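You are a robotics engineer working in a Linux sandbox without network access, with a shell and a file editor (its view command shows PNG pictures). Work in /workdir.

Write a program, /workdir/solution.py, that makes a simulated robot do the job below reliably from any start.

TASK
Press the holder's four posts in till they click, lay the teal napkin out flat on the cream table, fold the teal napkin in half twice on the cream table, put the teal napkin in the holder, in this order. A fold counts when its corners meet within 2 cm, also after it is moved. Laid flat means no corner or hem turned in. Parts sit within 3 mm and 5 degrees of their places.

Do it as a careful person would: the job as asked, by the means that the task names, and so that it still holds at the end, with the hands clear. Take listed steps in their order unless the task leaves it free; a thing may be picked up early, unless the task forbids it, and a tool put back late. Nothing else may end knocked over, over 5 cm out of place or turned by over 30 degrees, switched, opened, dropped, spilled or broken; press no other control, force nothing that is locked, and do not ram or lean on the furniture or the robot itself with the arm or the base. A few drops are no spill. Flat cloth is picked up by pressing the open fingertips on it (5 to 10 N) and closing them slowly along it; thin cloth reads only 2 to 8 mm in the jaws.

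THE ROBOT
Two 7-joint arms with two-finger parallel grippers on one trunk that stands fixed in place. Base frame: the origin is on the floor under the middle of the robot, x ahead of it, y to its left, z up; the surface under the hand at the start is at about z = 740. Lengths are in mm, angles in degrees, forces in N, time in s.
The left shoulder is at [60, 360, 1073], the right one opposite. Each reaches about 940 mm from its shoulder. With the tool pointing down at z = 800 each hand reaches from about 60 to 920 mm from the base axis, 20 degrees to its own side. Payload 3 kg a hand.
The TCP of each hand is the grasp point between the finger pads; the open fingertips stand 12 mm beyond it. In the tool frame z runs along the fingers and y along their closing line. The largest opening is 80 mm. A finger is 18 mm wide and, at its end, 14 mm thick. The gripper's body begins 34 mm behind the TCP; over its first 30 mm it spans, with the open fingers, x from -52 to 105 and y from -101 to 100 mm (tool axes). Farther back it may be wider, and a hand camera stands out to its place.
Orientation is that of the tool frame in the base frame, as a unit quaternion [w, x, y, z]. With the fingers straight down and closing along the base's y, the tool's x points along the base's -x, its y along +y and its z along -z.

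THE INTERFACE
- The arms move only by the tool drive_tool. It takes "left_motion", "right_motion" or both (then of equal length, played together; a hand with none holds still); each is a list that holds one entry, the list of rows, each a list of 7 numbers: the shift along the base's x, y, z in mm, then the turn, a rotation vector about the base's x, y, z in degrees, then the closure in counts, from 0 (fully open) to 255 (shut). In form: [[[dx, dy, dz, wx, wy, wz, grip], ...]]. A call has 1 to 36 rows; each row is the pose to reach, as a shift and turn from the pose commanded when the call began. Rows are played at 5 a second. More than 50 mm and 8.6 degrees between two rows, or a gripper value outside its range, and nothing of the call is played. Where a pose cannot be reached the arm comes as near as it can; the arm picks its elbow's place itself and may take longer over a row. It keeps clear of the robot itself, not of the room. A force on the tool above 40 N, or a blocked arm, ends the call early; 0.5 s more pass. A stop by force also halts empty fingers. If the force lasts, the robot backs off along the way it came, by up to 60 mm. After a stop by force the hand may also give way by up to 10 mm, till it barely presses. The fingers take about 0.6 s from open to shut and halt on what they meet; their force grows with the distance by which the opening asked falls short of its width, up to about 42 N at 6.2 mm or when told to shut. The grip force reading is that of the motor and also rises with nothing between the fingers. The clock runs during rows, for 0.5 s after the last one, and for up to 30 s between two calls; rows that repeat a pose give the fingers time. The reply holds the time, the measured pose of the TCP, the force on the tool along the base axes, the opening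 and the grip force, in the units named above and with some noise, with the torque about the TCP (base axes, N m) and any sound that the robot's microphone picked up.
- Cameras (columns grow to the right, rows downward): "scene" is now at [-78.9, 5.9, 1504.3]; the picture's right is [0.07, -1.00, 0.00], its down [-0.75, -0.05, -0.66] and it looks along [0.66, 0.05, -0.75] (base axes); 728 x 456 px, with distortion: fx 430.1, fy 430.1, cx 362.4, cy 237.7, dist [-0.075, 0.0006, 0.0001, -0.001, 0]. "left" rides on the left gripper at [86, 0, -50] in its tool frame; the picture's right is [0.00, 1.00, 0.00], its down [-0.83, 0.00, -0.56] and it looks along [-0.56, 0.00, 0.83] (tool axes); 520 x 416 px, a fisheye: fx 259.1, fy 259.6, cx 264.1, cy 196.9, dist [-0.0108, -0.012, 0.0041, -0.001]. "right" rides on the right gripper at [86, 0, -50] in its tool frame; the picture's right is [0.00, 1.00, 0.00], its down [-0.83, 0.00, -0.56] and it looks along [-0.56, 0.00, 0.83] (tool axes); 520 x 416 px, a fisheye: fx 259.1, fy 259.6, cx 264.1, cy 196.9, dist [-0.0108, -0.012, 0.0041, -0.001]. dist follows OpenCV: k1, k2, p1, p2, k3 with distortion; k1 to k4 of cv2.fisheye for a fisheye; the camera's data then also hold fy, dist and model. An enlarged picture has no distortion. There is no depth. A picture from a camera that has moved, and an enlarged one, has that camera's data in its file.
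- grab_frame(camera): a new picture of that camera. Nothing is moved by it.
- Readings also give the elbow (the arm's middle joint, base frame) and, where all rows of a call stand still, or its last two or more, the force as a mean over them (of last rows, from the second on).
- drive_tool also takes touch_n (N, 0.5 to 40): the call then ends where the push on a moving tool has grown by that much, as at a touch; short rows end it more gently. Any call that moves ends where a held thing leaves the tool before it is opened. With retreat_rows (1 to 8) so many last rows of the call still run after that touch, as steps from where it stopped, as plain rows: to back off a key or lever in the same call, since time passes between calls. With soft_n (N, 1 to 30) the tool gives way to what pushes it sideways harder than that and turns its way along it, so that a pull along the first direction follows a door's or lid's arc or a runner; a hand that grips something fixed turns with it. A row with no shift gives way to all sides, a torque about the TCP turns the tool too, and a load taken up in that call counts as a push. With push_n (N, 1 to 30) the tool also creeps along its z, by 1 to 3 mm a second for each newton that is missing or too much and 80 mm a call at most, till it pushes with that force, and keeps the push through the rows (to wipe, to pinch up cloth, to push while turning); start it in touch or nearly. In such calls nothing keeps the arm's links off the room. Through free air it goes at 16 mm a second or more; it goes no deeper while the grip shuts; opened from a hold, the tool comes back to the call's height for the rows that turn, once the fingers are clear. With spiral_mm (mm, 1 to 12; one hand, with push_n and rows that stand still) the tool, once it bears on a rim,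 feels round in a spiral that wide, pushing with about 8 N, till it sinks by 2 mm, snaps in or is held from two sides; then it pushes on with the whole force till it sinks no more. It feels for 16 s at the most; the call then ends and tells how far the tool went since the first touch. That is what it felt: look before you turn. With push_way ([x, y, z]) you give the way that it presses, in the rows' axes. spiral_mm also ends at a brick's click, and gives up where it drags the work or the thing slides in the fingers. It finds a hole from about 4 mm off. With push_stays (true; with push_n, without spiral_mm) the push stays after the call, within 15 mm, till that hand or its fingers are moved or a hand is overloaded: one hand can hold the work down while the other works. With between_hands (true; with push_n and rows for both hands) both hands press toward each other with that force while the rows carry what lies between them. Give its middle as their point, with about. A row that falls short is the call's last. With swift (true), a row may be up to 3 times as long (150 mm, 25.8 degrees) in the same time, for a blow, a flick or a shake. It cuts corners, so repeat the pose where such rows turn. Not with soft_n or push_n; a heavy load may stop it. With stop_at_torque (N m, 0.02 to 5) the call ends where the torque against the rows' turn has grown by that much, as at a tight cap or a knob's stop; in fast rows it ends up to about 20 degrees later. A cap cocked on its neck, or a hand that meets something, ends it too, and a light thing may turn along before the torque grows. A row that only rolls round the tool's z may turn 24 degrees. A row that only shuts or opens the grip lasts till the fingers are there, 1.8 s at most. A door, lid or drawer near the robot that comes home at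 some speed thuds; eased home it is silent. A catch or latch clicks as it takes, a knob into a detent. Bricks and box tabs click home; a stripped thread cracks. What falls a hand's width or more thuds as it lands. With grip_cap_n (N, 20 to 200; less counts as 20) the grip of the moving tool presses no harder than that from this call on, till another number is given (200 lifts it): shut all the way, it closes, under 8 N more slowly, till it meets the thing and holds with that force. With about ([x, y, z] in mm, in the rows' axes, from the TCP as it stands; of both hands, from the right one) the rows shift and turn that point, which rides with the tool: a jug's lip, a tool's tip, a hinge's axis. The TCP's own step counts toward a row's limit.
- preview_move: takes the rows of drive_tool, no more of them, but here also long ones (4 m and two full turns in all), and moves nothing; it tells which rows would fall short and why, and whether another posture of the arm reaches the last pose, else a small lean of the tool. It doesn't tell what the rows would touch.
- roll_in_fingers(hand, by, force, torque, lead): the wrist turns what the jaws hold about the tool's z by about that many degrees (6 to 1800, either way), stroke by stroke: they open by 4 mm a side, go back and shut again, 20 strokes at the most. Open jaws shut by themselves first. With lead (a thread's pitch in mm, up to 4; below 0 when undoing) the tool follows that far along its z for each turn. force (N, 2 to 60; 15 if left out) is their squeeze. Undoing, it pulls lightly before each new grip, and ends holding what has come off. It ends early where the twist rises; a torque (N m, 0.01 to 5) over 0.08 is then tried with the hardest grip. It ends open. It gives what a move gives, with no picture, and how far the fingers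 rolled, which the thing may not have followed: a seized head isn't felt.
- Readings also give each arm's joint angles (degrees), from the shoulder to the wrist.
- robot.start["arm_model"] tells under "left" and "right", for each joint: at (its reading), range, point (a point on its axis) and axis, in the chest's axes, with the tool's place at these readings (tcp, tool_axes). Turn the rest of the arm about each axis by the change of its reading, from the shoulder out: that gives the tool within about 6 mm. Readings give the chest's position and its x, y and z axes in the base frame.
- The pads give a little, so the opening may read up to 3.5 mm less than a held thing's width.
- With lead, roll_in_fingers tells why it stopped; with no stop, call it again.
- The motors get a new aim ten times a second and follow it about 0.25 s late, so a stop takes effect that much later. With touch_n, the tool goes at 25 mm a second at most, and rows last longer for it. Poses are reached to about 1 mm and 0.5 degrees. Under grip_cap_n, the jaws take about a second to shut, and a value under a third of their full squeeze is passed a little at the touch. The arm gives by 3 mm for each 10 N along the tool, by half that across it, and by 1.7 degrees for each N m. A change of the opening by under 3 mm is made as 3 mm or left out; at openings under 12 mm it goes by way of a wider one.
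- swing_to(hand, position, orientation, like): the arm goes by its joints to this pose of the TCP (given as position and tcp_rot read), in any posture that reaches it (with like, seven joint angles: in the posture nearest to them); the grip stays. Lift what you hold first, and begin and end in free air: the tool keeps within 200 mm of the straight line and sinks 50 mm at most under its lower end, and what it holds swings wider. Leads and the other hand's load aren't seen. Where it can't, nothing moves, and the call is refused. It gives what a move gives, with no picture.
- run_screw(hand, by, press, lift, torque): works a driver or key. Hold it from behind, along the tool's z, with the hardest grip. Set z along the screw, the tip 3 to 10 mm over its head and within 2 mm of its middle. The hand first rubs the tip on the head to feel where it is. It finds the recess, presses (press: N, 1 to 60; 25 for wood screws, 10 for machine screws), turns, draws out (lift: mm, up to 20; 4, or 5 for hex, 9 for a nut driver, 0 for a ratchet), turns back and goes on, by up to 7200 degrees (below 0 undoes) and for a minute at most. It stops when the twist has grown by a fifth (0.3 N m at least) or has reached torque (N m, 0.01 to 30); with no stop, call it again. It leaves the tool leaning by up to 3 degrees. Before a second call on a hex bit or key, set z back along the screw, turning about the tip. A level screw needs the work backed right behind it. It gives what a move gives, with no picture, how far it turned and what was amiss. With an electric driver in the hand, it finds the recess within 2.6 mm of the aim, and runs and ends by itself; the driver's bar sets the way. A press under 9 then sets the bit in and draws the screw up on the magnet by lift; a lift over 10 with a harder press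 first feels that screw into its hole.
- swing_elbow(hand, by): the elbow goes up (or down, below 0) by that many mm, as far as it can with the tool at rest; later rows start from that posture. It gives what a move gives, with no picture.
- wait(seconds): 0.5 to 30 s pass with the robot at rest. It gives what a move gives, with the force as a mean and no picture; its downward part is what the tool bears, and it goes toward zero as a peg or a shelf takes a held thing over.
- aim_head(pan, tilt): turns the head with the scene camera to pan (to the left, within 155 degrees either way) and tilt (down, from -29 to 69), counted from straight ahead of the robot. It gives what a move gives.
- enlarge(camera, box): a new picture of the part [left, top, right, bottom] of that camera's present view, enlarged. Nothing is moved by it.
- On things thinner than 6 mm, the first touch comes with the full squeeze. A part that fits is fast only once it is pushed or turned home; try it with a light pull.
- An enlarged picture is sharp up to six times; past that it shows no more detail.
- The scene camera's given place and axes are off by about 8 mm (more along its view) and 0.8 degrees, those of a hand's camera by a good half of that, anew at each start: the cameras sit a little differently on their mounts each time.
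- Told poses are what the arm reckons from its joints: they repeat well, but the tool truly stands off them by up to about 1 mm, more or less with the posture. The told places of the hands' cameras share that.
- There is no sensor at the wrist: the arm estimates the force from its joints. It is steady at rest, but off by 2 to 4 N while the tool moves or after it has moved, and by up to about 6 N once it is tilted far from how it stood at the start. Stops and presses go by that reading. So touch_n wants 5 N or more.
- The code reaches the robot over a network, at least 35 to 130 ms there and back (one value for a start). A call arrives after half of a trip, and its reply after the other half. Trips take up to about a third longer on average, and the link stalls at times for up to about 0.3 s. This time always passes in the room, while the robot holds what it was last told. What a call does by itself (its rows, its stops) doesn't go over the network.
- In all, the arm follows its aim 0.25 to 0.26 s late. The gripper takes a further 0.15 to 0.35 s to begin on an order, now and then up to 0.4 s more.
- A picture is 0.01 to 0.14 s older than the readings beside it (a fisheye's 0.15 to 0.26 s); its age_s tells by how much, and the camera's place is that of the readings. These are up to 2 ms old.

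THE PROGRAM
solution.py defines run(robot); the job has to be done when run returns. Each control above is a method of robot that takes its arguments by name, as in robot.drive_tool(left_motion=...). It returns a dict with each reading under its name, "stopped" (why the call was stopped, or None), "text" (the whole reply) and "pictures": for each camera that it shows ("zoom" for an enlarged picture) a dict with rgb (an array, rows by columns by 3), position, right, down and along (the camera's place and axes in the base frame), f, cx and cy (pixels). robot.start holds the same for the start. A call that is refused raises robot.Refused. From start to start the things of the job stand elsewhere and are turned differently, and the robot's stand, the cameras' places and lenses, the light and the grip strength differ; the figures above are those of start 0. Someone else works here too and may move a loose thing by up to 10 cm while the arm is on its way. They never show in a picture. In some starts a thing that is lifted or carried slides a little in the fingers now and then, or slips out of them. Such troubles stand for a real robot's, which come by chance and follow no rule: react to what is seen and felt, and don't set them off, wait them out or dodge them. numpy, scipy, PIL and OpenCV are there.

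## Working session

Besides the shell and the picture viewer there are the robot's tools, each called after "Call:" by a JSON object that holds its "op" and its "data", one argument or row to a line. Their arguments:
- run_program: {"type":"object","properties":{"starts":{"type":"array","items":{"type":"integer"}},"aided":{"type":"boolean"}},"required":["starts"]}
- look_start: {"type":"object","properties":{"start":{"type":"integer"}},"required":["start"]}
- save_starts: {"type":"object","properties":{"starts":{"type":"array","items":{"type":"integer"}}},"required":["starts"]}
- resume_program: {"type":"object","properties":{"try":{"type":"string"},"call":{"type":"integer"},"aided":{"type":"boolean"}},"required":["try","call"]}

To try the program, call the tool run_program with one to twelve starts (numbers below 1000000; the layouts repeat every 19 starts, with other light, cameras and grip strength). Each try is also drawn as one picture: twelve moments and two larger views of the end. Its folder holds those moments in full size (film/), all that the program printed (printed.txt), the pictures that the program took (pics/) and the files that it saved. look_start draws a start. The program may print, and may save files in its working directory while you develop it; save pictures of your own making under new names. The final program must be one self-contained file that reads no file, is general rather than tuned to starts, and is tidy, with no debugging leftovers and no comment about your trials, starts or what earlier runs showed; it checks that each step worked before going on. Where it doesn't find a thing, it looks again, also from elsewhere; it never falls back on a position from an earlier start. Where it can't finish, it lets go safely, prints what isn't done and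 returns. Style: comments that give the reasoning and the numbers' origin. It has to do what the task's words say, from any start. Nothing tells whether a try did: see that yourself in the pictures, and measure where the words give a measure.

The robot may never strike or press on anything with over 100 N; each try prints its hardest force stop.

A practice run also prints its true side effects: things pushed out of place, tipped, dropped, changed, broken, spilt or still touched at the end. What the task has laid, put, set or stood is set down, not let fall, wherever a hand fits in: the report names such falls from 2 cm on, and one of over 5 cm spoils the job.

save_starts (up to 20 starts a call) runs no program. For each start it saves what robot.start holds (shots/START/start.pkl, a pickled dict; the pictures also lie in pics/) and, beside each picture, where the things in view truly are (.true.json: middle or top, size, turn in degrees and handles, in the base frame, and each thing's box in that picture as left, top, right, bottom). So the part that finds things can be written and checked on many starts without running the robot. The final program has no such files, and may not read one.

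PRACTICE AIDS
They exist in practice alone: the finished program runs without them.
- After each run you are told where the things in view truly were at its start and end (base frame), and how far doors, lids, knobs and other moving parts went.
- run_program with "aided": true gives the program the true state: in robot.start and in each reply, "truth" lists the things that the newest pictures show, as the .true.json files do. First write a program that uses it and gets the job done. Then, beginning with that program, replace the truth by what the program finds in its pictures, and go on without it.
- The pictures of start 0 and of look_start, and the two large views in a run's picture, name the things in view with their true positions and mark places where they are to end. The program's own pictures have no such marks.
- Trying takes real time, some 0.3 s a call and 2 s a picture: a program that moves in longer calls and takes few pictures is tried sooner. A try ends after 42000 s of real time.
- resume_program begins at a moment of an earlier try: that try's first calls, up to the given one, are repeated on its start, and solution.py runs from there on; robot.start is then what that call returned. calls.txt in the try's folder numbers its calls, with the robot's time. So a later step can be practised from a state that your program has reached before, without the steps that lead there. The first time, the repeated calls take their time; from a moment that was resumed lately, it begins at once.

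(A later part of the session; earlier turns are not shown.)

```bash
/tmp/last.sh a "4 0.9"
```

```text
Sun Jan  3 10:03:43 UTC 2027
SEE a #0 [605. 76. 89.] 367 355 fill 0.946 cell [0.71, 0.91, 0.94] area 124 C 4 | open 0.97 top 752 hems 370 368 366 364 diag 525 513 z [743 750 740 745] t 371
 shift left [-4.5 4.5] 0.98
 end left [-2.9 8.2] [(0, 7, -3)]
 shift right [0. 1.5] 0.96
 end right [ 1.4 17.3] [(3, 7, 1)]
 pinch <[778.3 234.4 752. ] yaw -1> <[777.4 -62.4 752.9] yaw -1 lean [ 6. -0.1]> off [ 1.5 -0.2 -0.1] [ 1.9 0.1 -0. ] F [5.7 7.5] w [2.2, 2] t 387.7
 @held 253 [2.2, 2] [[-2, 5, -28], [-365, 51, -17], [-365, -320, -28], [-4, -261, -25]]
 hang [[2, 152, -28], [-35, 159, -347], [-41, -196, -345], [-2, -154, -24]]
a [([652, 242, 741], (28, (22.5))), ([658, -112, 741], None)] [2.2, 2]
 hang [[2, 152, -28], [-36, 158, -347], [-40, -195, -346], [-2, -158, -20]]
a [([652, 242, 741], (29, (26))), ([657, -112, 741], None)] [2.2, 2]
 hang [[2, 152, -28], [-30, 159, -347], [-35, -197, -346], [-3, -158, -20]]
 swift took 1.3 for 2 [1.0537468064734876, 1.7016305658885587]
a [([587, 246, 741], (-5, (66))), ([605, -106, 741], (49, (12.5)))] [2.2, 2]
 hang [[-2, 154, -28], [-19, 159, -344], [-17, -197, -342], [-4, -158, -20]]
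 swift took 1.8 for 4 [0.3334751337264907, 0.8159255646402026]
a [([616, 244, 741], (18, (52.5))), ([627, -108, 741], None)] [2.2, 2]
 hang [[-3, 156, -26], [-10, 157, -344], [-11, -198, -341], [-5, -158, -20]]
 swift took 1.9 for 5 [0.6073475501699814, 0.5488005265313168]
a [([659, 234, 741], (22, (26.5))), ([653, -118, 741], None)] [2.2, 2]
 hang [[1, 151, -28], [-31, 157, -348], [-63, -186, -345], [-2, -158, -21]]
a [([657, 237, 741], (25, (28))), ([655, -116, 741], None)] [2.2, 2]
```

```bash
cd /workdir && ls runs/108_start11/film runs/108_start11 | head -40; python3 /tmp/sq2.py 4 1.1 108_start11:a
```

```text
runs/108_start11:
calls.txt
film
film.png
log.txt
pics
printed.txt
seen.pkl
solution.py
state.pkl

runs/108_start11/film:
00_350s.png
01_369s.png
02_391s.png
03_398s.png
04_406s.png
05_410s.png
06_419s.png
07_423s.png
08_432s.png
09_437s.png
10_445s.png
11_446s.png
```

View /workdir/v/a.png

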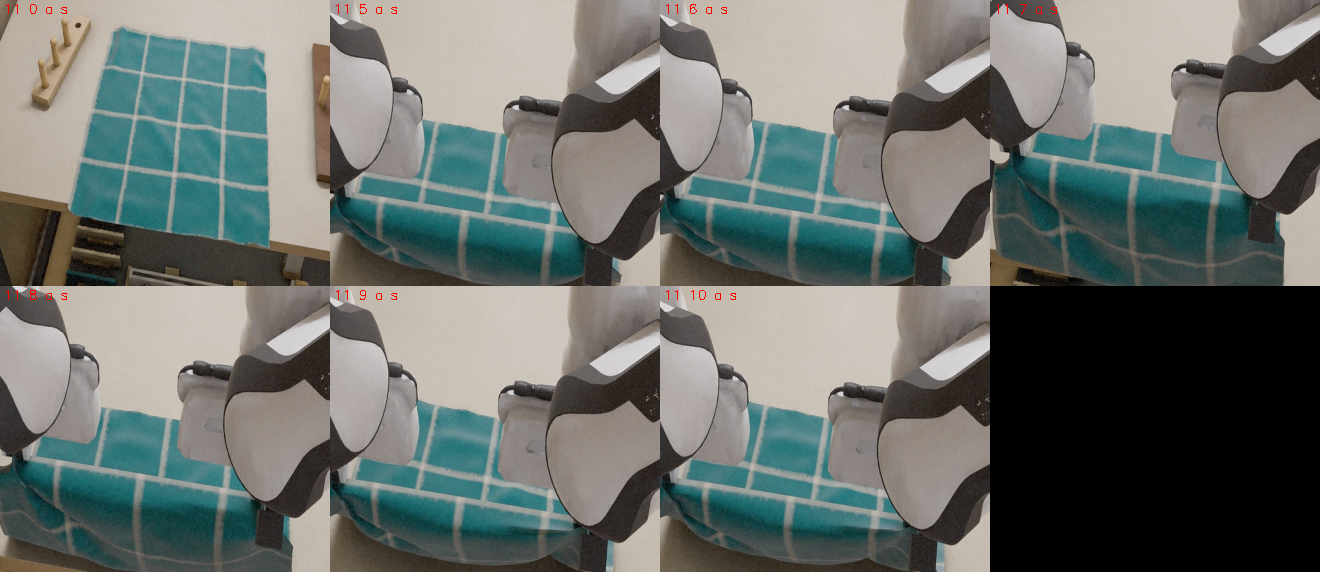

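View /workdir/runs/108_start11/film.png

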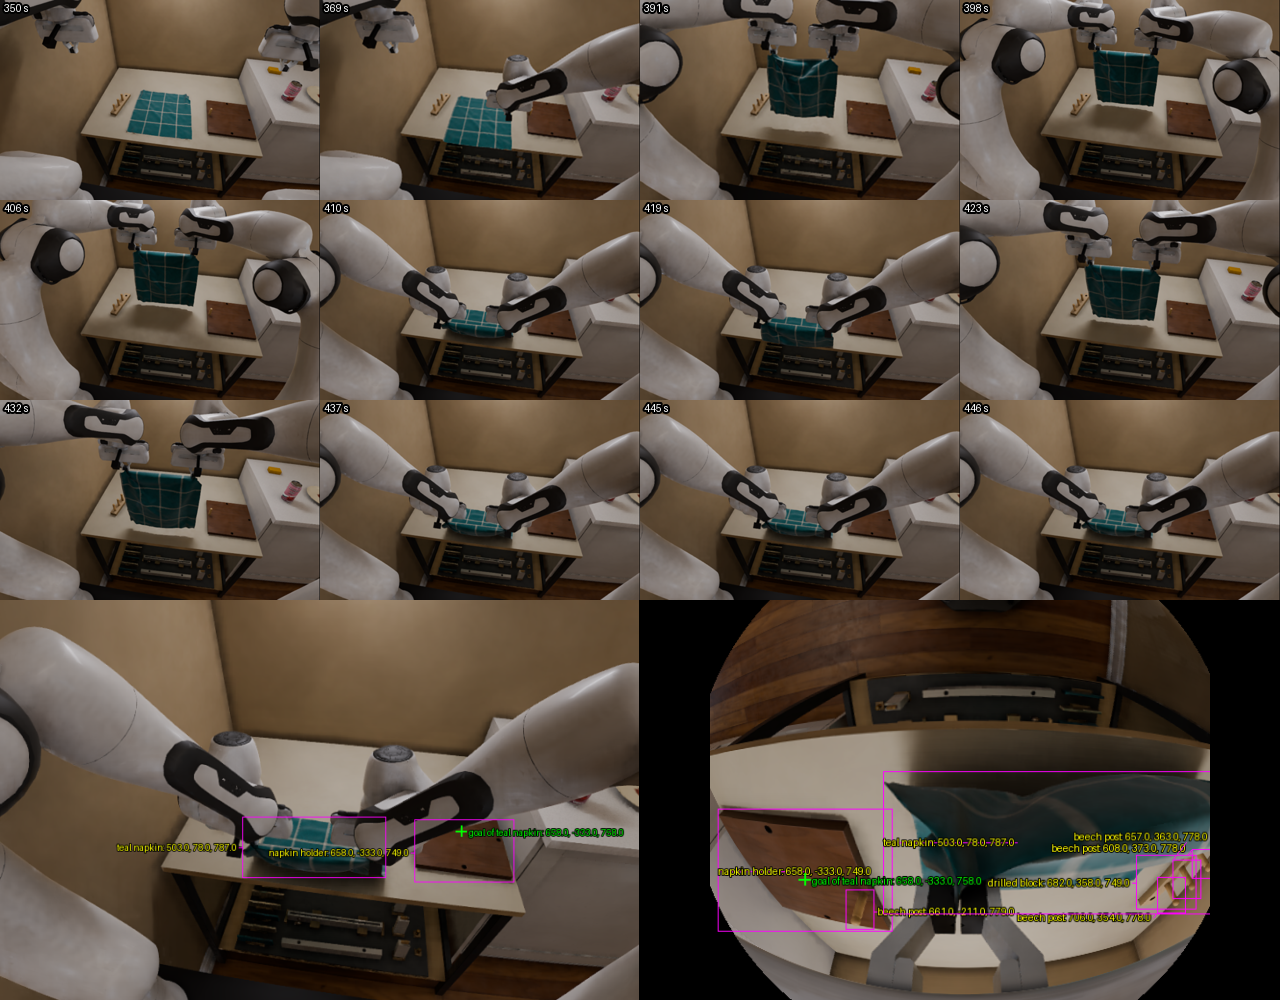

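```bash
cd /workdir && cat /tmp/top.py | head -40; cat /tmp/fl.sh; for s in 38 40 41 43 45 46 49 51 54 56; do echo -n "$s: "; grep -h "SEE s0 \| move \|flipped\|FLAT\|misfit" runs/102_start$s/log.txt | awk '/SEE/{printf "%s ",$3} /move/{printf "%s%s ",$2,($3>0?"+":"-")} /flipped/{printf "(F) "} /FLAT/{printf "FLAT "} /misfit/{printf "m%s ",$2}'; echo; done; python3 /tmp/top.py 8 235 102_start41:s0 102_start40:s0
```

```text
# usage: top.py cols px run:tags-or-indices[:tmin] ... : head views rectified
import sys; sys.path.insert(0,'/tmp')
from off import *
from ld import load
import cv2
cols,px=int(sys.argv[1]),int(sys.argv[2]); out=[]
for a in sys.argv[3:]:
  r,idx,*t=a.split(':'); D=load(r); lo,hi=(int(t[0]),int(t[1]) if len(t)>1 else 9999) if t else (0,9999)
  for i in ([int(i) for i in idx.split(',')] if idx[0].isdigit() else [i for i,d in enumerate(D) if d['tag'] in idx.split(',') and lo<=i<=hi]):
    d=D[i]; v=m.View(d['picture'],d['mount']); tr=d['truth']; o=m.Outline(v,d['cream'],d['table'])
    half=max(o.length*0.68,150); ch=m.Chart(o.box[:2],half,2*half/(px-1)); im=v.sample(ch.grid(760 if 'load' in d['tag'] or d['tag']=='end' else 742))[:px,:px,::-1]
    im=np.clip(255*(im/255.)**.7,0,255).astype(np.uint8).copy()
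    if tr:
      for k,c in enumerate(tr['own_corners']): p=tuple(int(x) for x in ch.cells(c)); cv2.circle(im,p,2,(0,0,255),-1); cv2.putText(im,str(k),(p[0]+3,p[1]),0,.35,(0,0,255),1)
    cv2.putText(im,f"{r.split('start')[1]} {i} {d['tag']} {tr and tr['lies_open']}",(3,12),0,.42,(0,0,0),1); out.append(im)
while len(out)%cols: out.append(out[0]*0)
cv2.imwrite('/workdir/v/a.png',np.vstack([np.hstack(out[k:k+cols]) for k in range(0,len(out),cols)]))
#!/bin/bash
for r in "$@"; do echo "== $r"; awk '/^SEE/{for(i=1;i<=NF;i++) if($i=="open"){printf "%s%s ", ($2=="s0"?"":$2":"), $(i+1)}} /^ move/{printf "[%s%s%s] ",$2,($2=="tip"?substr($4,3,1):""),($3<0?"-":"")} /blocked/{printf "BLK "} /^FLAT/{printf "FLAT "} /flipped/{printf "FLIP "} /misfit/{printf "mis%s ",$2} /set down/{printf "SD "} /^  short/{printf "sh "} /hover failed/{printf "HF "} END{print ""}' $r/log.txt; done
38: #0 tips+ #3 tips- #6 hem- #11 tips+ #14 tips- #21 flip+ (F) #28 hem- #39 FLAT m26 #62 tip- #64 tips- #67 hem+ #72 tips- #82 tips+ #89 tips- #95 tips+ #101 hem- #107 tips- #116 tips+ 
40: #0 tip- #2 tips+ #5 tips- #8 tips+ #11 hem- #19 hem- #29 hem+ #39 flip+ (F) #49 hem- #61 FLAT m24 #84 tips+ #87 tips- #90 hem+ #99 hem+ #109 hem+ #118 flip- (F) #126 hem+ 
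41: #0 tip- #2 tips+ #5 hem- #10 tips+ #20 tips- #27 tips- (F) #34 tips+ #41 tips- #46 flip+ (F) #53 tips- #63 flip- (F) #70 hem+ #75 hem- #87 flip+ (F) #96 tips- #105 
43: #0 tip- #2 tips+ #5 tips- #8 hem- #13 tips+ #16 tips- #19 tips+ #22 tips- #25 hem+ #33 FLAT m37 #56 tips- #59 tips+ #62 tips- #65 hem- #70 hem+ #75 tips- #84 tips+ #91 tips- #99 tips+ 
45: #0 tips- #3 tips- #6 tips+ #9 tips- #15 tips+ #21 tips- #28 flip- (F) #34 tips+ #44 hem- #52 FLAT m18 m20 #87 tips+ #90 tip- #92 tips- #95 tips+ #98 hem- #106 tips- #114 tips+ 
46: #0 tip- #2 tips+ #5 tips- #8 hem+ #16 FLAT m13 m126 #51 tips- #54 tips- #57 tips+ #60 flip- (F) #67 hem+ #72 FLAT m29 #95 tips+ #98 hem- #103 tips- #113 flip+ (F) #121 
49: #0 tip- #2 tips- #5 tips+ #8 hem- #16 FLAT m11 m8 
51: #0 tip- #2 tips+ #5 tips- #8 tips- #11 tips+ #14 hem- #19 flip+ (F) #28 tips- #37 hem+ #45 FLAT m19 m13 
54: #0 tip- #2 tip- #4 tips+ #7 tips- #10 tips+ #13 tips- #19 tips+ #25 hem- #33 FLAT m14 m18 
56: #0 tip- #2 tips- #5 hem+ #10 FLAT m22 #33 tip- #35 tips+ #38 tips- #41 tips+ #44 hem- #52 flip+ (F) #60 hem- #72 hem+ #83 hem- #93 
```

View /workdir/v/a.png

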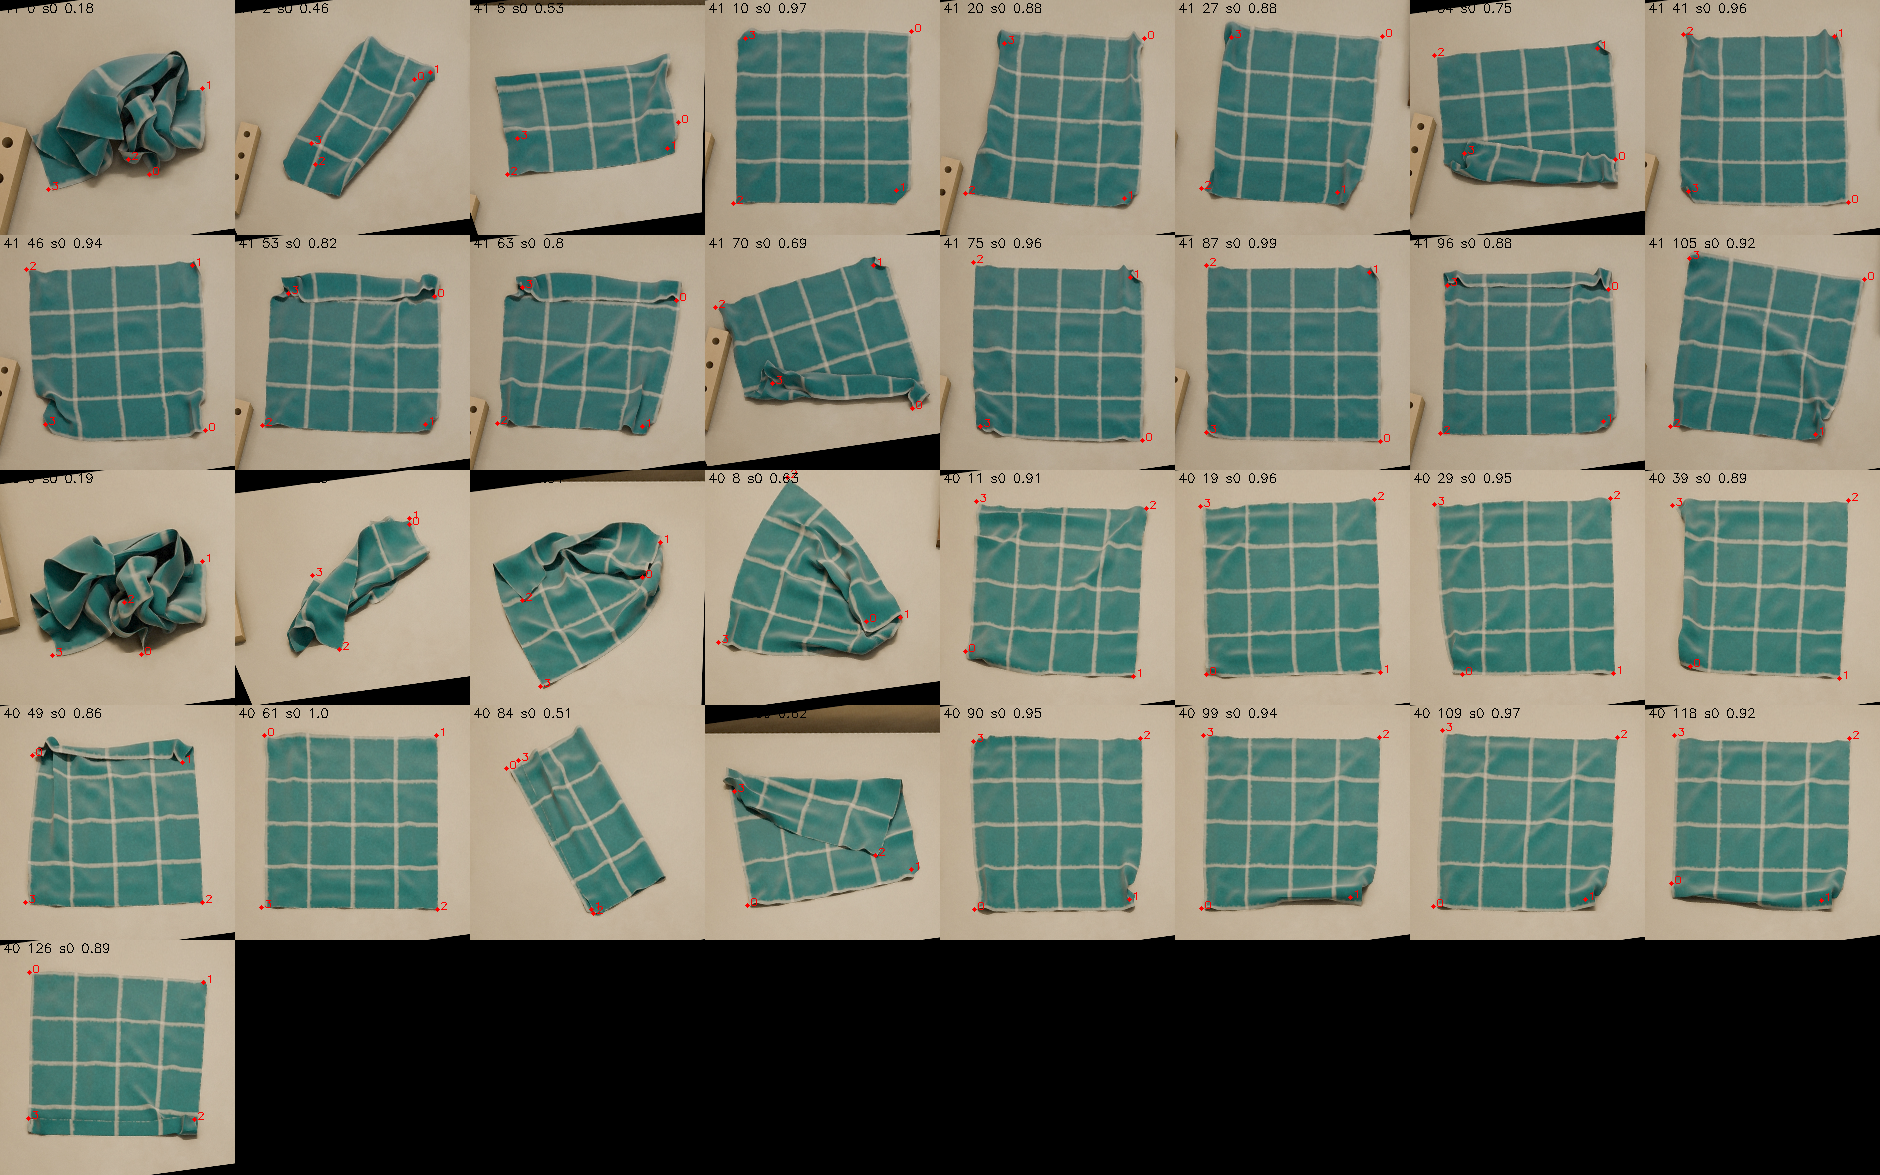

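```bash
cd /tmp/s && sed -i 's|ks=1.2e6;|kb=kb*np.r_[np.ones(N-3),EAR]; ks=1.2e6;|; s|^g=9810.;|EAR=6.; g=9810.;|; s|M=kb\*(th-rest+0.01\*|M=kb*(th-rest+0.004*|' chain.py && cat > opt2.py <<'E'
from chain import *
import sys
H=349; rng=np.random.default_rng(int(sys.argv[1]))
P=[(1100,16,0),(1500,20,0),(1300,18,15),(1300,18,-15)]; cr=[0,85,100,120]; n=40
def fix(x):
    r=x.reshape(-1,2).copy(); r[:,0]=np.clip(r[:,0],-140,170); r[:,1]=np.clip(r[:,1],120,H+70); r[0,1]=max(r[0,1],H+20)
    for i in range(1,len(r)):
        d=r[i]-r[i-1]; r[i]=r[i-1]+d*min(1,145/max(np.linalg.norm(d),1))
    return r
m=(np.array([[(73,40),(-23,0),(-138,15),(6,10),(-58,-112),(75,-142)],[(150,40),(5,30),(-138,15),(0,-20),(0,-150),(75,-200)]][int(sys.argv[1])],float)+[0,H]).ravel(); s=np.full(len(m),35.)
for it in range(12):
    X=[fix(m+s*rng.standard_normal(len(m))*(i>0)) for i in range(n)]
    rs=pad([np.vstack([x,np.linspace(x[-1],(215,H-220),4)[1:]])+[0,p[2]] for x in X for p in P for _ in cr]); Q=np.array([p for x in X for p in P for _ in cr])
    ok,lean,where,p,_=sim(rs,np.tile(cr,n*4),Q[:,0],Q[:,1],.17,T=2.1,dt=5e-4)
    ok=ok.reshape(n,4,4); lean=np.nan_to_num(lean.reshape(n,4,4)); sc=(ok@[2,1,1,1]).sum(1)+np.minimum(lean[:,:,1:].mean(2),120).sum(1)/20
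    e=np.array(X).reshape(n,-1)[np.argsort(-sc)[:8]]; print(it,sc[0].round(1),sc.max().round(1),(X[0]-[0,H]).round().astype(int).tolist(),ok[0].astype(int).tolist(),lean[0,:,2].astype(int),flush=True)
    m=e.mean(0); s=0.6*s+0.4*e.std(0)+2
E
(timeout 100 python3 opt2.py 0 > o0.txt & timeout 100 python3 opt2.py 1 > o1.txt; wait); for f in o0 o1; do head -1 $f.txt; tail -2 $f.txt; done
```

```text
0 33.5 33.9 [[73, 40], [-23, 0], [-138, 15], [6, 10], [-58, -112], [75, -142]] [[1, 1, 1, 1], [1, 1, 1, 1], [1, 1, 1, 0], [1, 1, 1, 1]] [69 76 69 77]
10 33.2 33.8 [[121, 44], [8, 7], [-127, 43], [9, 13], [-38, -114], [65, -141]] [[1, 1, 1, 1], [1, 1, 1, 1], [1, 1, 1, 0], [1, 1, 1, 1]] [64 75 68 76]
11 33.0 33.9 [[92, 50], [1, -4], [-130, 47], [4, 12], [-47, -112], [62, -140]] [[1, 1, 1, 1], [1, 1, 1, 1], [1, 1, 1, 0], [1, 1, 1, 1]] [63 75 68 74]
0 20.4 31.5 [[150, 40], [5, 30], [-138, 15], [0, -20], [0, -150], [75, -200]] [[0, 0, 0, 0], [1, 1, 1, 1], [1, 1, 1, 1], [0, 0, 0, 0]] [23 83 77 24]
10 33.7 34.4 [[129, 34], [28, 39], [-99, 37], [43, 12], [-23, -110], [19, -202]] [[1, 1, 1, 1], [1, 1, 1, 1], [1, 1, 1, 0], [1, 1, 1, 1]] [68 78 72 78]
11 33.8 34.1 [[119, 31], [31, 40], [-102, 28], [41, 13], [-21, -111], [19, -198]] [[1, 1, 1, 1], [1, 1, 1, 1], [1, 1, 1, 0], [1, 1, 1, 1]] [68 78 72 78]
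```

```bash
cd /workdir && cat >> src/z47.py <<'E'
def dog_ear(n):
    rig=n.rig; H=n.hands; rig.look('scene'); C=corners(rig); c=C[1,:2]; i=unit(C[:,:2].mean(0)-c)
    P=lambda s,z: Pose(at(c+s*i,TOUCH_Z+z),-45)
    n.room.travel('left',P(-30,40),opening=0.0); rig.follow({'left':[P(-30,6),P(18,6),P(18,3)]},speed=30); H.press(7.0,['left']); H.shift(40*UP,['left'])
    rig.look('scene'); log('ear',C[1],corners(rig)[1])
E
/tmp/mk.sh 088_start11 z47.py <<'E'
def run(robot):
    room=Room(robot); restore(room); room.in_block=[1,2,3]; n=Napkin(room)
    dog_ear(n); tow(n,550,-62)
    o=n.see('a'); up(n,o,facing=0); H=336
    st=[(-140,H+30),(-140,H+8),(-50,H-28),(25,H-72),(170,H-190)]
    w=[(92,H+50),(1,H+6),(-130,H+40),(4,H+12),(-47,H-112),(62,H-140)]
    land(n,'a',None,st)
    land(n,'a',w,[(170,H-190)])
    land(n,'a',[(119,H+31),(31,H+40),(-102,H+28),(41,H+13),(-21,H-111),(19,H-198)],[(170,H-190)])
    land(n,'a',[(5,H+30),(-140,H+30),(-140,H+30),(-5,H-20),(80,H-105)],[(170,H-190)])
    land(n,'a',None,st)
E
```

```text
2619 lines
```

Call:
{"op": "resume_program", "data": {
  "try": "088_start11",
  "call": 213,
  "aided": true
}}

```text
start 11: the program ran to its end; ended at 445 s after 62 calls; force stops 0; side effects: nh napkin is still touched; picture: runs/109_start11/film.png
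truly, at the start (base frame, mm): napkin holder middle [669.0, -214.0, 749.0], turned -94.0 degrees; beech post middle [608.0, 372.0, 778.0], turned -101.0 degrees; beech post middle [657.0, 362.0, 778.0], turned -101.0 degrees; beech post middle [706.0, 352.0, 778.0], turned -101.0 degrees; beech post middle [755.0, 342.0, 778.0], turned -101.0 degrees; teal napkin middle [649.0, 181.0, 763.0], its own corners [[565.0, 176.0, 741.0], [666.0, 65.0, 741.0], [644.0, 150.0, 794.0], [603.0, 307.0, 741.0]], 20% lying open; cream table top [770.0, 20.0, 740.0], turned -90.0 degrees; holder top [669.0, -214.0, 758.0], turned -94.0 degrees; drilled block middle [682.0, 357.0, 749.0], turned -101.0 degrees
truly, at the end (base frame, mm): napkin holder middle [658.0, -333.0, 749.0], turned -92.0 degrees; beech post middle [608.0, 373.0, 778.0], turned -101.0 degrees; beech post middle [657.0, 363.0, 778.0], turned -101.0 degrees; beech post middle [706.0, 354.0, 778.0], turned -99.0 degrees; beech post middle [661.0, -211.0, 779.0], turned -120.0 degrees; teal napkin middle [506.0, 81.0, 786.0], its own corners [[428.0, 244.0, 874.0], [653.0, 244.0, 741.0], [665.0, -107.0, 741.0], [426.0, -61.0, 871.0]], 71% lying open; cream table top [770.0, 20.0, 740.0], turned -90.0 degrees; holder top [658.0, -333.0, 758.0], turned -92.0 degrees; drilled block middle [682.0, 358.0, 749.0], turned -101.0 degrees
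```

```bash
/tmp/last.sh a "4 0.9"
```

```text
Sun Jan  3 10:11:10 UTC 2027
ear [475. 263. 752.] [487. 248. 750.]
SEE a #0 [609. 76. 89.] 366 363 fill 0.949 cell [0.79, 0.92, 0.94] area 126 C 4 | open 0.97 top 752 hems 359 353 366 364 diag 525 494 z [743 750 741 745] t 380
 shift left [-4.5 4.5] 0.98
 end left [-2.2 7.5] [(0, 7, -2)]
 shift right [0. 0.] 0.96
 end right [ 1.2 16.2] [(3, 7, 2)]
 pinch <[786.3 233.7 752. ] yaw -1> <[784.5 -63.6 752.9] yaw -1 lean [ 6. -0.1]> off [ 1.5 -0. -0.2] [ 1.8 0.2 -0.1] F [5.9 7.9] w [2, 2] t 394.6
 @held 253 [2, 2] [[-3, 6, -28], [-357, 37, -20], [-364, -322, -28], [-3, -261, -26]]
 hang [[1, 155, -26], [-39, 159, -346], [-47, -190, -346], [-2, -146, -30]]
a [([654, 246, 741], (32, (24.5))), ([667, -107, 741], None)] [2, 2]
 hang [[-2, 158, -24], [-14, 158, -342], [-12, -196, -343], [-6, -146, -29]]
 swift took 2 for 5 [1.5592745229454887, 0.5468173186874011]
a [([654, 245, 741], (30, (24.5))), ([667, -106, 741], None)] [2, 2]
 hang [[-3, 155, -26], [-10, 155, -342], [0, -195, -343], [-5, -147, -29]]
 swift took 2.1 for 5 [0.6440742990955878, 0.8825721216571856]
a [([575, 242, 741], (-13, (64.5))), ([611, -104, 741], None)] [2, 2]
 hang [[-2, 155, -27], [-26, 155, -340], [-7, -194, -342], [-4, -147, -28]]
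 swift took 1.9 for 4 [0.8277924178736189, 1.074978858973134]
a [([607, 247, 741], (16, (61))), ([633, -102, 741], None)] [2, 2]
 hang [[1, 154, -27], [-33, 157, -343], [-35, -193, -348], [-1, -146, -29]]
a [([653, 244, 741], (29, (25.5))), ([665, -107, 741], None)] [2, 2]
```

```bash
cd /workdir && cat >> src/z47.py <<'E'
def glide(n,way,gap=260,jaws=60.0,turn=0):
    """way: [(x,y,angle)] of the hold"""
    H=n.hands; rig=n.rig
    P=lambda w,z: {h:Pose(at(placed((0,SIDE[h]*gap/2),w),z[h] if isinstance(z,dict) else z),w[2]-SIDE[h]*turn) for h in HANDS}
    rig.go(P(way[0],900),opening=jaws); H.descend(P(way[0],TOUCH_Z+10)); H.press(5.0,HANDS)
    for a,b in zip(way,way[1:]):
        z={h:rig.pose(h).p[2] for h in HANDS}; W=[P(w,z) for w in np.linspace(a,b,9)[1:]]
        r=rig.follow({h:[w[h] for w in W] for h in HANDS},speed=45,push_n=5.0,push_way=STRAIGHT_DOWN,rest=2)
        rig.look('scene'); log(' glide',b,[rig.force(h) for h in HANDS],[rig.pose(h) for h in HANDS],corners(rig).astype(int).tolist())
    H.shift(40*UP,HANDS); n.room.park()
E
/tmp/mk.sh 088_start11 z47.py <<'E'
def run(robot):
    room=Room(robot); restore(room); room.in_block=[1,2,3]; n=Napkin(room)
    dog_ear(n); tow(n,550,-62)
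    o=n.see('a'); up(n,o,facing=0); H=336
    n.hands.carry(rows_at(n,[(-170,H+30)]),200,rest=8)
    n.hands.carry(rows_at(n,[(-170,H+8),(-120,H-50),(100,70),(170,40),(130,25)]),150); n.hands.let_go()
    o=n.see('a'); x,y=o.box[:2]
    glide(n,[(x,y,-42),(615,room.lane,48)])
    o=n.see('a'); x,y=o.box[:2]
    glide(n,[(x-70,y,0),(425+70,y,0),(425+140,y,0)])
    o=n.see('a')
E
```

```text
2629 lines
```

Call:
{"op": "resume_program", "data": {
  "try": "088_start11",
  "call": 213,
  "aided": true
}}

```text
start 11: the program ran to its end; ended at 477 s after 70 calls; force stops 0; side effects: none; picture: runs/110_start11/film.png
truly, at the start (base frame, mm): napkin holder middle [669.0, -214.0, 749.0], turned -94.0 degrees; beech post middle [608.0, 372.0, 778.0], turned -101.0 degrees; beech post middle [657.0, 362.0, 778.0], turned -101.0 degrees; beech post middle [706.0, 352.0, 778.0], turned -101.0 degrees; beech post middle [755.0, 342.0, 778.0], turned -101.0 degrees; teal napkin middle [649.0, 181.0, 763.0], its own corners [[565.0, 176.0, 741.0], [666.0, 65.0, 741.0], [644.0, 150.0, 794.0], [603.0, 307.0, 741.0]], 20% lying open; cream table top [770.0, 20.0, 740.0], turned -90.0 degrees; holder top [669.0, -214.0, 758.0], turned -94.0 degrees; drilled block middle [682.0, 357.0, 749.0], turned -101.0 degrees
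truly, at the end (base frame, mm): napkin holder middle [658.0, -333.0, 749.0], turned -92.0 degrees; beech post middle [608.0, 373.0, 778.0], turned -101.0 degrees; beech post middle [657.0, 363.0, 778.0], turned -101.0 degrees; beech post middle [706.0, 354.0, 778.0], turned -99.0 degrees; beech post middle [661.0, -211.0, 779.0], turned -120.0 degrees; teal napkin middle [620.0, 70.0, 743.0], its own corners [[432.0, -32.0, 741.0], [453.0, 198.0, 750.0], [797.0, 160.0, 741.0], [792.0, -7.0, 744.0]], 72% lying open; cream table top [770.0, 20.0, 740.0], turned -90.0 degrees; holder top [658.0, -333.0, 758.0], turned -92.0 degrees
```

```bash
/tmp/last.sh; cd /workdir; grep glide runs/110_start11/log.txt; python3 /tmp/top.py 4 380 110_start11:a
```

```text
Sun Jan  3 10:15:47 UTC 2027
ear [475. 263. 752.] [487. 248. 750.]
SEE a #0 [609. 76. 89.] 366 364 fill 0.949 cell [0.8, 0.91, 0.93] area 126 C 4 | open 0.97 top 752 hems 359 354 365 364 diag 525 494 z [743 750 741 745] t 381
 shift left [-4.5 4.5] 0.98
 end left [-1.9 6.8] [(0, 8, -3)]
 shift right [0. 1.5] 0.97
 end right [-0.5 16.6] [(3, 7, 1)]
 pinch <[788. 233.2 752. ] yaw -1> <[784.2 -63. 752.9] yaw -1 lean [ 6. -0.1]> off [ 1.4 0.1 -0.2] [ 2.1 0.1 -0. ] F [6.9 6.3] w [2, 2] t 398.1
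 @held 253 [2, 2] [[-4, 8, -27], [-359, 34, -18], [-363, -325, -27], [-2, -260, -24]]
 taut 253 285 [-5.2 3.3] [-2.6 1.4]
SEE a #5 [574. 77. -90.] 358 288 fill 0.933 cell [0.14, 0.71, 0.83] area 96 C 0 | open 0.72 top 768 hems 236 337 175 351 diag 408 391 z [741 749 741 741] t 424
 glide (615, (86.45577941342918), 48) [([ 0. , -1.9, 5.4]), ([-0.7, -0.9, 5.9])] [<[518.6 173.9 754. ] yaw 48>, <[712.1 -1.3 753.9] yaw 48>] [[416, -31, 741], [453, 190, 750], [789, 146, 741], [780, -
SEE a #6 [615. 71. -0.] 376 287 fill 0.881 cell [0.13, 0.72, 0.9] area 95 C 0 | open 0.72 top 763 hems 224 341 160 367 diag 413 389 z [741 750 741 746] t 454
 glide (495, (71.21411895751953), 0) [([ 1.3, -0.5, 5.7]), ([ 1.5, -0.4, 5.4])] [<[495.3 201.3 752.9] yaw 0>, <[495.4 -58. 753.8] yaw -0>] [[405, -30, 693], [406, 196, 719], [743, 154, 741], [734, -16
 glide (565, (71.21411895751953), 0) [([-1.3, -2.2, 4.2]), ([-3.2, 0. , 4.6])] [<[564.1 201.1 753.2] yaw -0>, <[564.2 -58.8 754.1] yaw 0>] [[432, -32, 741], [453, 197, 750], [797, 160, 741], [792, -7,
SEE a #7 [628. 71. 0.] 369 288 fill 0.891 cell [0.13, 0.66, 0.86] area 95 C 0 | open 0.72 top 762 hems 231 346 167 361 diag 412 396 z [741 750 741 744] t 477
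 glide (615, np.float64(86.45577941342918), 48) [array([ 0. , -1.9,  5.4]), array([-0.7, -0.9,  5.9])] [<[518.6 173.9 754. ] yaw 48 lean [-0.1 -0.4]>, <[712.1  -1.3 753.9] yaw 48 lean [ 0.2 -0.2]>] [[416, -31, 741], [453, 190, 750], [789, 146, 741], [780, -13, 753]]
 glide (495, np.float64(71.21411895751953), 0) [array([ 1.3, -0.5,  5.7]), array([ 1.5, -0.4,  5.4])] [<[495.3 201.3 752.9] yaw 0 lean [-0.1 -0.3]>, <[495.4 -58.  753.8] yaw -0 lean [0.2 0.3]>] [[405, -30, 693], [406, 196, 719], [743, 154, 741], [734, -16, 745]]
 glide (565, np.float64(71.21411895751953), 0) [array([-1.3, -2.2,  4.2]), array([-3.2,  0. ,  4.6])] [<[564.1 201.1 753.2] yaw -0 lean [ 0.3 -0. ]>, <[564.2 -58.8 754.1] yaw 0 lean [-0.2 -0.1]>] [[432, -32, 741], [453, 197, 750], [797, 160, 741], [792, -7, 744]]
```

View /workdir/v/a.png

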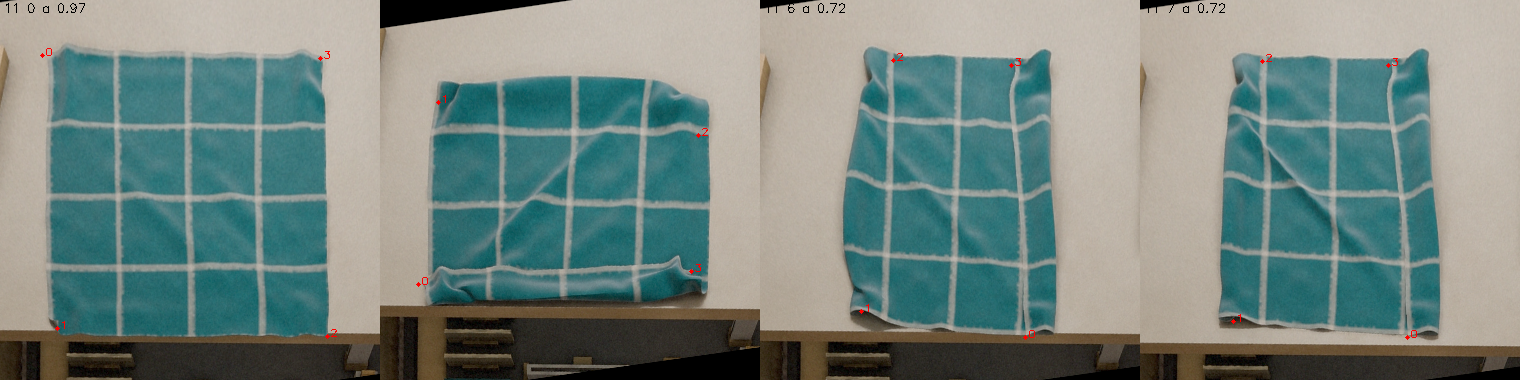

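```bash
cd /workdir && /tmp/mk.sh 088_start11 z47.py <<'E'
def run(robot):
    room=Room(robot); restore(room); room.in_block=[1,2,3]; n=Napkin(room)
    dog_ear(n); tow(n,550,-62)
    o=n.see('b'); up(n,o,facing=0); H=336
    n.hands.carry(rows_at(n,[(-170,H+30)]),200,rest=8)
    n.hands.carry(rows_at(n,[(-170,H+8),(-120,H-50),(100,70),(170,40),(130,25)]),150); n.hands.let_go()
    o=n.see('a')
    for k in range(2):
        for j in range(2):
            x,y=o.box[:2]
            glide(n,[(x,y,-42),(615,room.lane,48)])
            o=n.see('a' if j else 'b')
        x,y=o.box[:2]; x=o.points[:,0].min()+130
        glide(n,[(x,y,0),(425+40,y,0),(425+175,y,0)])
        o=n.see('a')
E
```

```text
2633 lines
```

Call:
{"op": "resume_program", "data": {
  "try": "088_start11",
  "call": 213,
  "aided": true
}}

```text
start 11: the program ran to its end; ended at 581 s after 123 calls; force stops 0; side effects: none; picture: runs/111_start11/film.png
truly, at the start (base frame, mm): napkin holder middle [669.0, -214.0, 749.0], turned -94.0 degrees; beech post middle [608.0, 372.0, 778.0], turned -101.0 degrees; beech post middle [657.0, 362.0, 778.0], turned -101.0 degrees; beech post middle [706.0, 352.0, 778.0], turned -101.0 degrees; beech post middle [755.0, 342.0, 778.0], turned -101.0 degrees; teal napkin middle [649.0, 181.0, 763.0], its own corners [[565.0, 176.0, 741.0], [666.0, 65.0, 741.0], [644.0, 150.0, 794.0], [603.0, 307.0, 741.0]], 20% lying open; cream table top [770.0, 20.0, 740.0], turned -90.0 degrees; holder top [669.0, -214.0, 758.0], turned -94.0 degrees; drilled block middle [682.0, 357.0, 749.0], turned -101.0 degrees
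truly, at the end (base frame, mm): napkin holder middle [658.0, -333.0, 749.0], turned -92.0 degrees; beech post middle [608.0, 373.0, 778.0], turned -101.0 degrees; beech post middle [657.0, 363.0, 778.0], turned -101.0 degrees; beech post middle [706.0, 354.0, 778.0], turned -99.0 degrees; beech post middle [661.0, -211.0, 779.0], turned -120.0 degrees; teal napkin middle [608.0, 94.0, 744.0], its own corners [[618.0, 274.0, 741.0], [774.0, 233.0, 741.0], [704.0, -122.0, 741.0], [436.0, -19.0, 743.0]], 65% lying open; cream table top [770.0, 20.0, 740.0], turned -90.0 degrees; holder top [658.0, -333.0, 758.0], turned -92.0 degrees
```

```bash
/tmp/last.sh | grep -v glide; cd /workdir; grep glide runs/111_start11/log.txt | sed 's/\[array.*>\]//'; python3 /tmp/top.py 5 380 111_start11:a
```

```text
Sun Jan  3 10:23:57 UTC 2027
ear [475. 263. 752.] [487. 248. 750.]
SEE b #0 [609. 76. 89.] 366 364 fill 0.949 cell [0.8, 0.92, 0.94] area 126 C 4 | open 0.97 top 752 hems 359 354 365 364 diag 525 494 z [743 750 741 745] t 381
 shift left [-4.5 4.5] 0.98
 end left [-2. 6.9] [(0, 8, -3)]
 shift right [0. 1.5] 0.97
 end right [-0.5 16.6] [(3, 7, 1)]
 pinch <[787.9 233.2 752. ] yaw -1> <[784.2 -63. 752.9] yaw -1 lean [ 6. -0.1]> off [1.5 0.1 0.1] [ 2.1 0.1 -0. ] F [6.8 5.4] w [2.2, 2] t 396.5
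 @held 253 [2.2, 2] [[-3, 5, -28], [-358, 35, -19], [-364, -325, -28], [-3, -261, -26]]
 taut 252 285 [-5.6 2.8] [-2.1 0.3]
SEE a #5 [577. 78. -90.] 354 301 fill 0.927 cell [0.1, 0.8, 0.86] area 99 C 0 | open 0.75 top 778 hems 234 313 197 343 diag 391 393 z [741 750 741 748] t 422
SEE b #6 [612. 76. 0.] 364 310 fill 0.883 cell [0.21, 0.8, 0.88] area 100 C 0 | open 0.77 top 770 hems 223 306 187 355 diag 372 403 z [742 741 741 746] t 448
SEE a #7 [617. 82. 86.] 354 323 fill 0.889 cell [0.15, 0.78, 0.89] area 101 C 0 | open 0.77 top 764 hems 235 328 199 345 diag 397 402 z [742 747 741 749] t 474
SEE a #8 [584. 83. -90.] 371 256 fill 0.84 cell [0, 0.68, 0.91] area 80 C 1 | open 0.61 top 772 hems 219 354 144 349 diag 402 386 z [742 741 741 747] t 500
SEE b #9 [621. 62. -2.] 380 228 fill 0.896 cell [0, 0.77, 0.88] area 78 C 2 | open 0.59 top 770 hems 172 372 190 347 diag 414 390 z [742 741 741 747] t 526
SEE a #10 [594. 87. 73.] 337 296 fill 0.824 cell [0, 0.4, 0.85] area 82 C 2 | open 0.64 top 771 hems 177 345 294 307 diag 398 397 z [742 741 741 745] t 553
SEE a #11 [619. 90. 72.] 342 307 fill 0.803 cell [0, 0.57, 0.87] area 84 C 2 | open 0.65 top 769 hems 161 362 287 345 diag 405 422 z [741 741 741 743] t 581
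 glide (615, np.float64(86.45577941342918), 48)  [[421, -37, 742], [445, 186, 741], [748, 141, 741], [779, -47, 744]]
 glide (615, np.float64(86.45577941342918), 48)  [[726, -101, 742], [491, -72, 747], [544, 250, 741], [744, 241, 749]]
 glide (465, np.float64(82.01824188232422), 0)  [[605, -106, 742], [422, -80, 654], [434, 247, 743], [626, 244, 751]]
 glide (600, np.float64(82.01824188232422), 0)  [[675, -104, 742], [456, -96, 741], [497, 256, 740], [640, 243, 747]]
 glide (615, np.float64(86.45577941342918), 48)  [[805, 126, 742], [794, -43, 741], [422, -31, 741], [460, 155, 748]]
 glide (615, np.float64(86.45577941342918), 48)  [[577, 269, 742], [748, 228, 741], [687, -112, 741], [418, 7, 745]]
 glide (465, np.float64(86.79479217529297), 0)  [[485, 274, 742], [653, 245, 741], [594, -118, 741], [396, 20, 634]]
 glide (600, np.float64(86.79479217529297), 0)  [[618, 274, 742], [772, 233, 741], [703, -122, 741], [437, -19, 742]]
```

View /workdir/v/a.png

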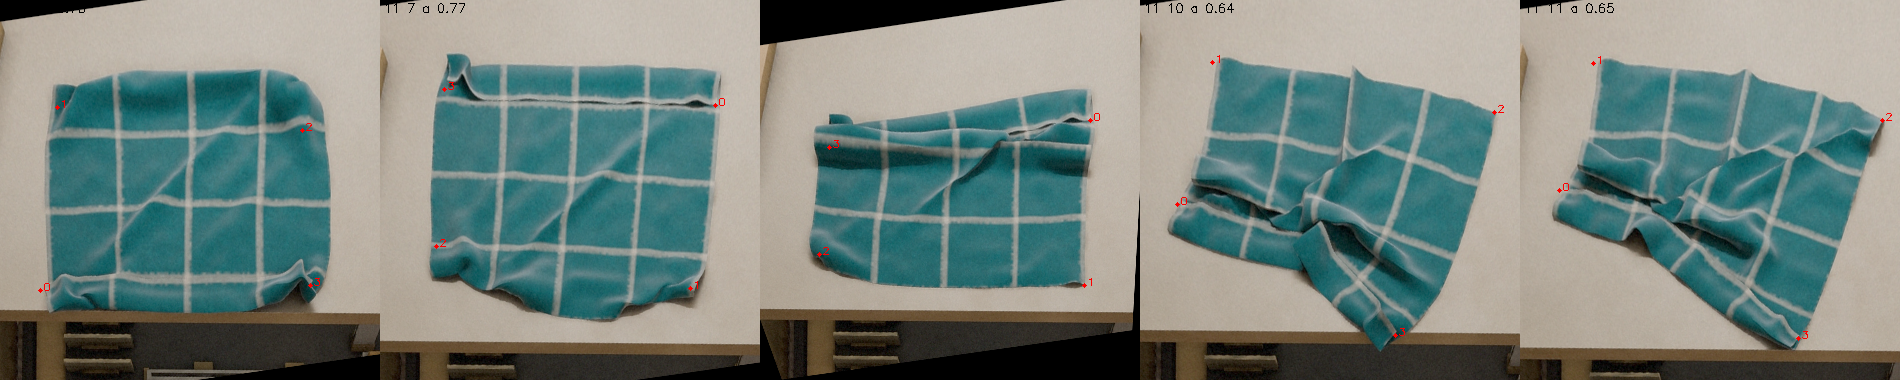

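```bash
cd /workdir && cat >> src/z47.py <<'E'
def gp(n,tag,a=None):
    rig=n.rig; rig.look('scene'); C=corners(rig); a=heading(SLANT+90) if a is None else a
    F=np.array([at(a,0),at(left_of(a),0),UP]); log('  ##'+tag,'max',round(max(dist(a,b) for a in C for b in C)),[(F@(c-at(C[0],740))).round().astype(int).tolist() for c in C],'t',rig.now['time_s'])
def dab(n,hand,place,along,jaws=70.0,force=6.0,tow=None):
    rig=n.rig; H=n.hands; yaw=bearing(hand,place)+wrap(angle_of(along)+90-bearing(hand,place),180); p=Pose(at(place,TOUCH_Z+30),yaw)
    n.room.travel(hand,p,opening=jaws); rig.go({hand:p.at_height(TOUCH_Z+8)},speed=25); H.press(force,[hand])
    if tow is not None: rig.go({hand:rig.pose(hand).moved(at(tow,0))},speed=30,push_n=force,push_way=STRAIGHT_DOWN,rest=2)
    H.shift(40*UP,[hand])
def frame(o):
    a,da=o.side(SLANT+90); l,dl=o.side(SLANT+180); return a,l,o.box[:2]+da*a+dl*l,2*da,2*dl
E
/tmp/mk.sh 088_start11 z47.py <<'E'
def run(robot):
    global LIP
    LIP=5.0
    room=Room(robot); restore(room); room.in_block=[1,2,3]; n=Napkin(room)
    n.fold_first(n.see('b')); o=n.see('a'); gp(n,'f1')
    n.fold_second(o); o=n.see('a'); gp(n,'f2')
    a,l,c,A,W=frame(o)
    dab(n,'left',c-7*a-55*l,l); gp(n,'dab2'); o=n.see('a'); a,l,c,A,W=frame(o)
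    dab(n,'right',c-(A-55)*a-(W-7)*l,a); gp(n,'dab1'); o=n.see('a'); a,l,c,A,W=frame(o)
    dab(n,'left',c-3*a-55*l,l,tow=35*a); gp(n,'tow2'); o=n.see('a'); a,l,c,A,W=frame(o)
    dab(n,'right',c-(A-55)*a-(W-3)*l,a,tow=-35*l); gp(n,'tow1'); o=n.see('a')
E
```

```text
2639 lines
```

Call:
{"op": "resume_program", "data": {
  "try": "088_start11",
  "call": 213,
  "aided": true
}}

```text
start 11: the program ran to its end; ended at 498 s after 102 calls; force stops 0; side effects: none; picture: runs/112_start11/film.png
truly, at the start (base frame, mm): napkin holder middle [669.0, -214.0, 749.0], turned -94.0 degrees; beech post middle [608.0, 372.0, 778.0], turned -101.0 degrees; beech post middle [657.0, 362.0, 778.0], turned -101.0 degrees; beech post middle [706.0, 352.0, 778.0], turned -101.0 degrees; beech post middle [755.0, 342.0, 778.0], turned -101.0 degrees; teal napkin middle [649.0, 181.0, 763.0], its own corners [[565.0, 176.0, 741.0], [666.0, 65.0, 741.0], [644.0, 150.0, 794.0], [603.0, 307.0, 741.0]], 20% lying open; cream table top [770.0, 20.0, 740.0], turned -90.0 degrees; holder top [669.0, -214.0, 758.0], turned -94.0 degrees; drilled block middle [682.0, 357.0, 749.0], turned -101.0 degrees
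truly, at the end (base frame, mm): napkin holder middle [658.0, -333.0, 749.0], turned -92.0 degrees; beech post middle [608.0, 373.0, 778.0], turned -101.0 degrees; beech post middle [657.0, 363.0, 778.0], turned -101.0 degrees; beech post middle [706.0, 354.0, 778.0], turned -99.0 degrees; beech post middle [661.0, -211.0, 779.0], turned -120.0 degrees; teal napkin middle [623.0, 32.0, 746.0], its own corners [[539.0, 10.0, 741.0], [519.0, 105.0, 741.0], [504.0, 106.0, 741.0], [507.0, -44.0, 741.0]], 32% lying open; cream table top [770.0, 20.0, 740.0], turned -90.0 degrees; holder top [658.0, -333.0, 758.0], turned -92.0 degrees
```

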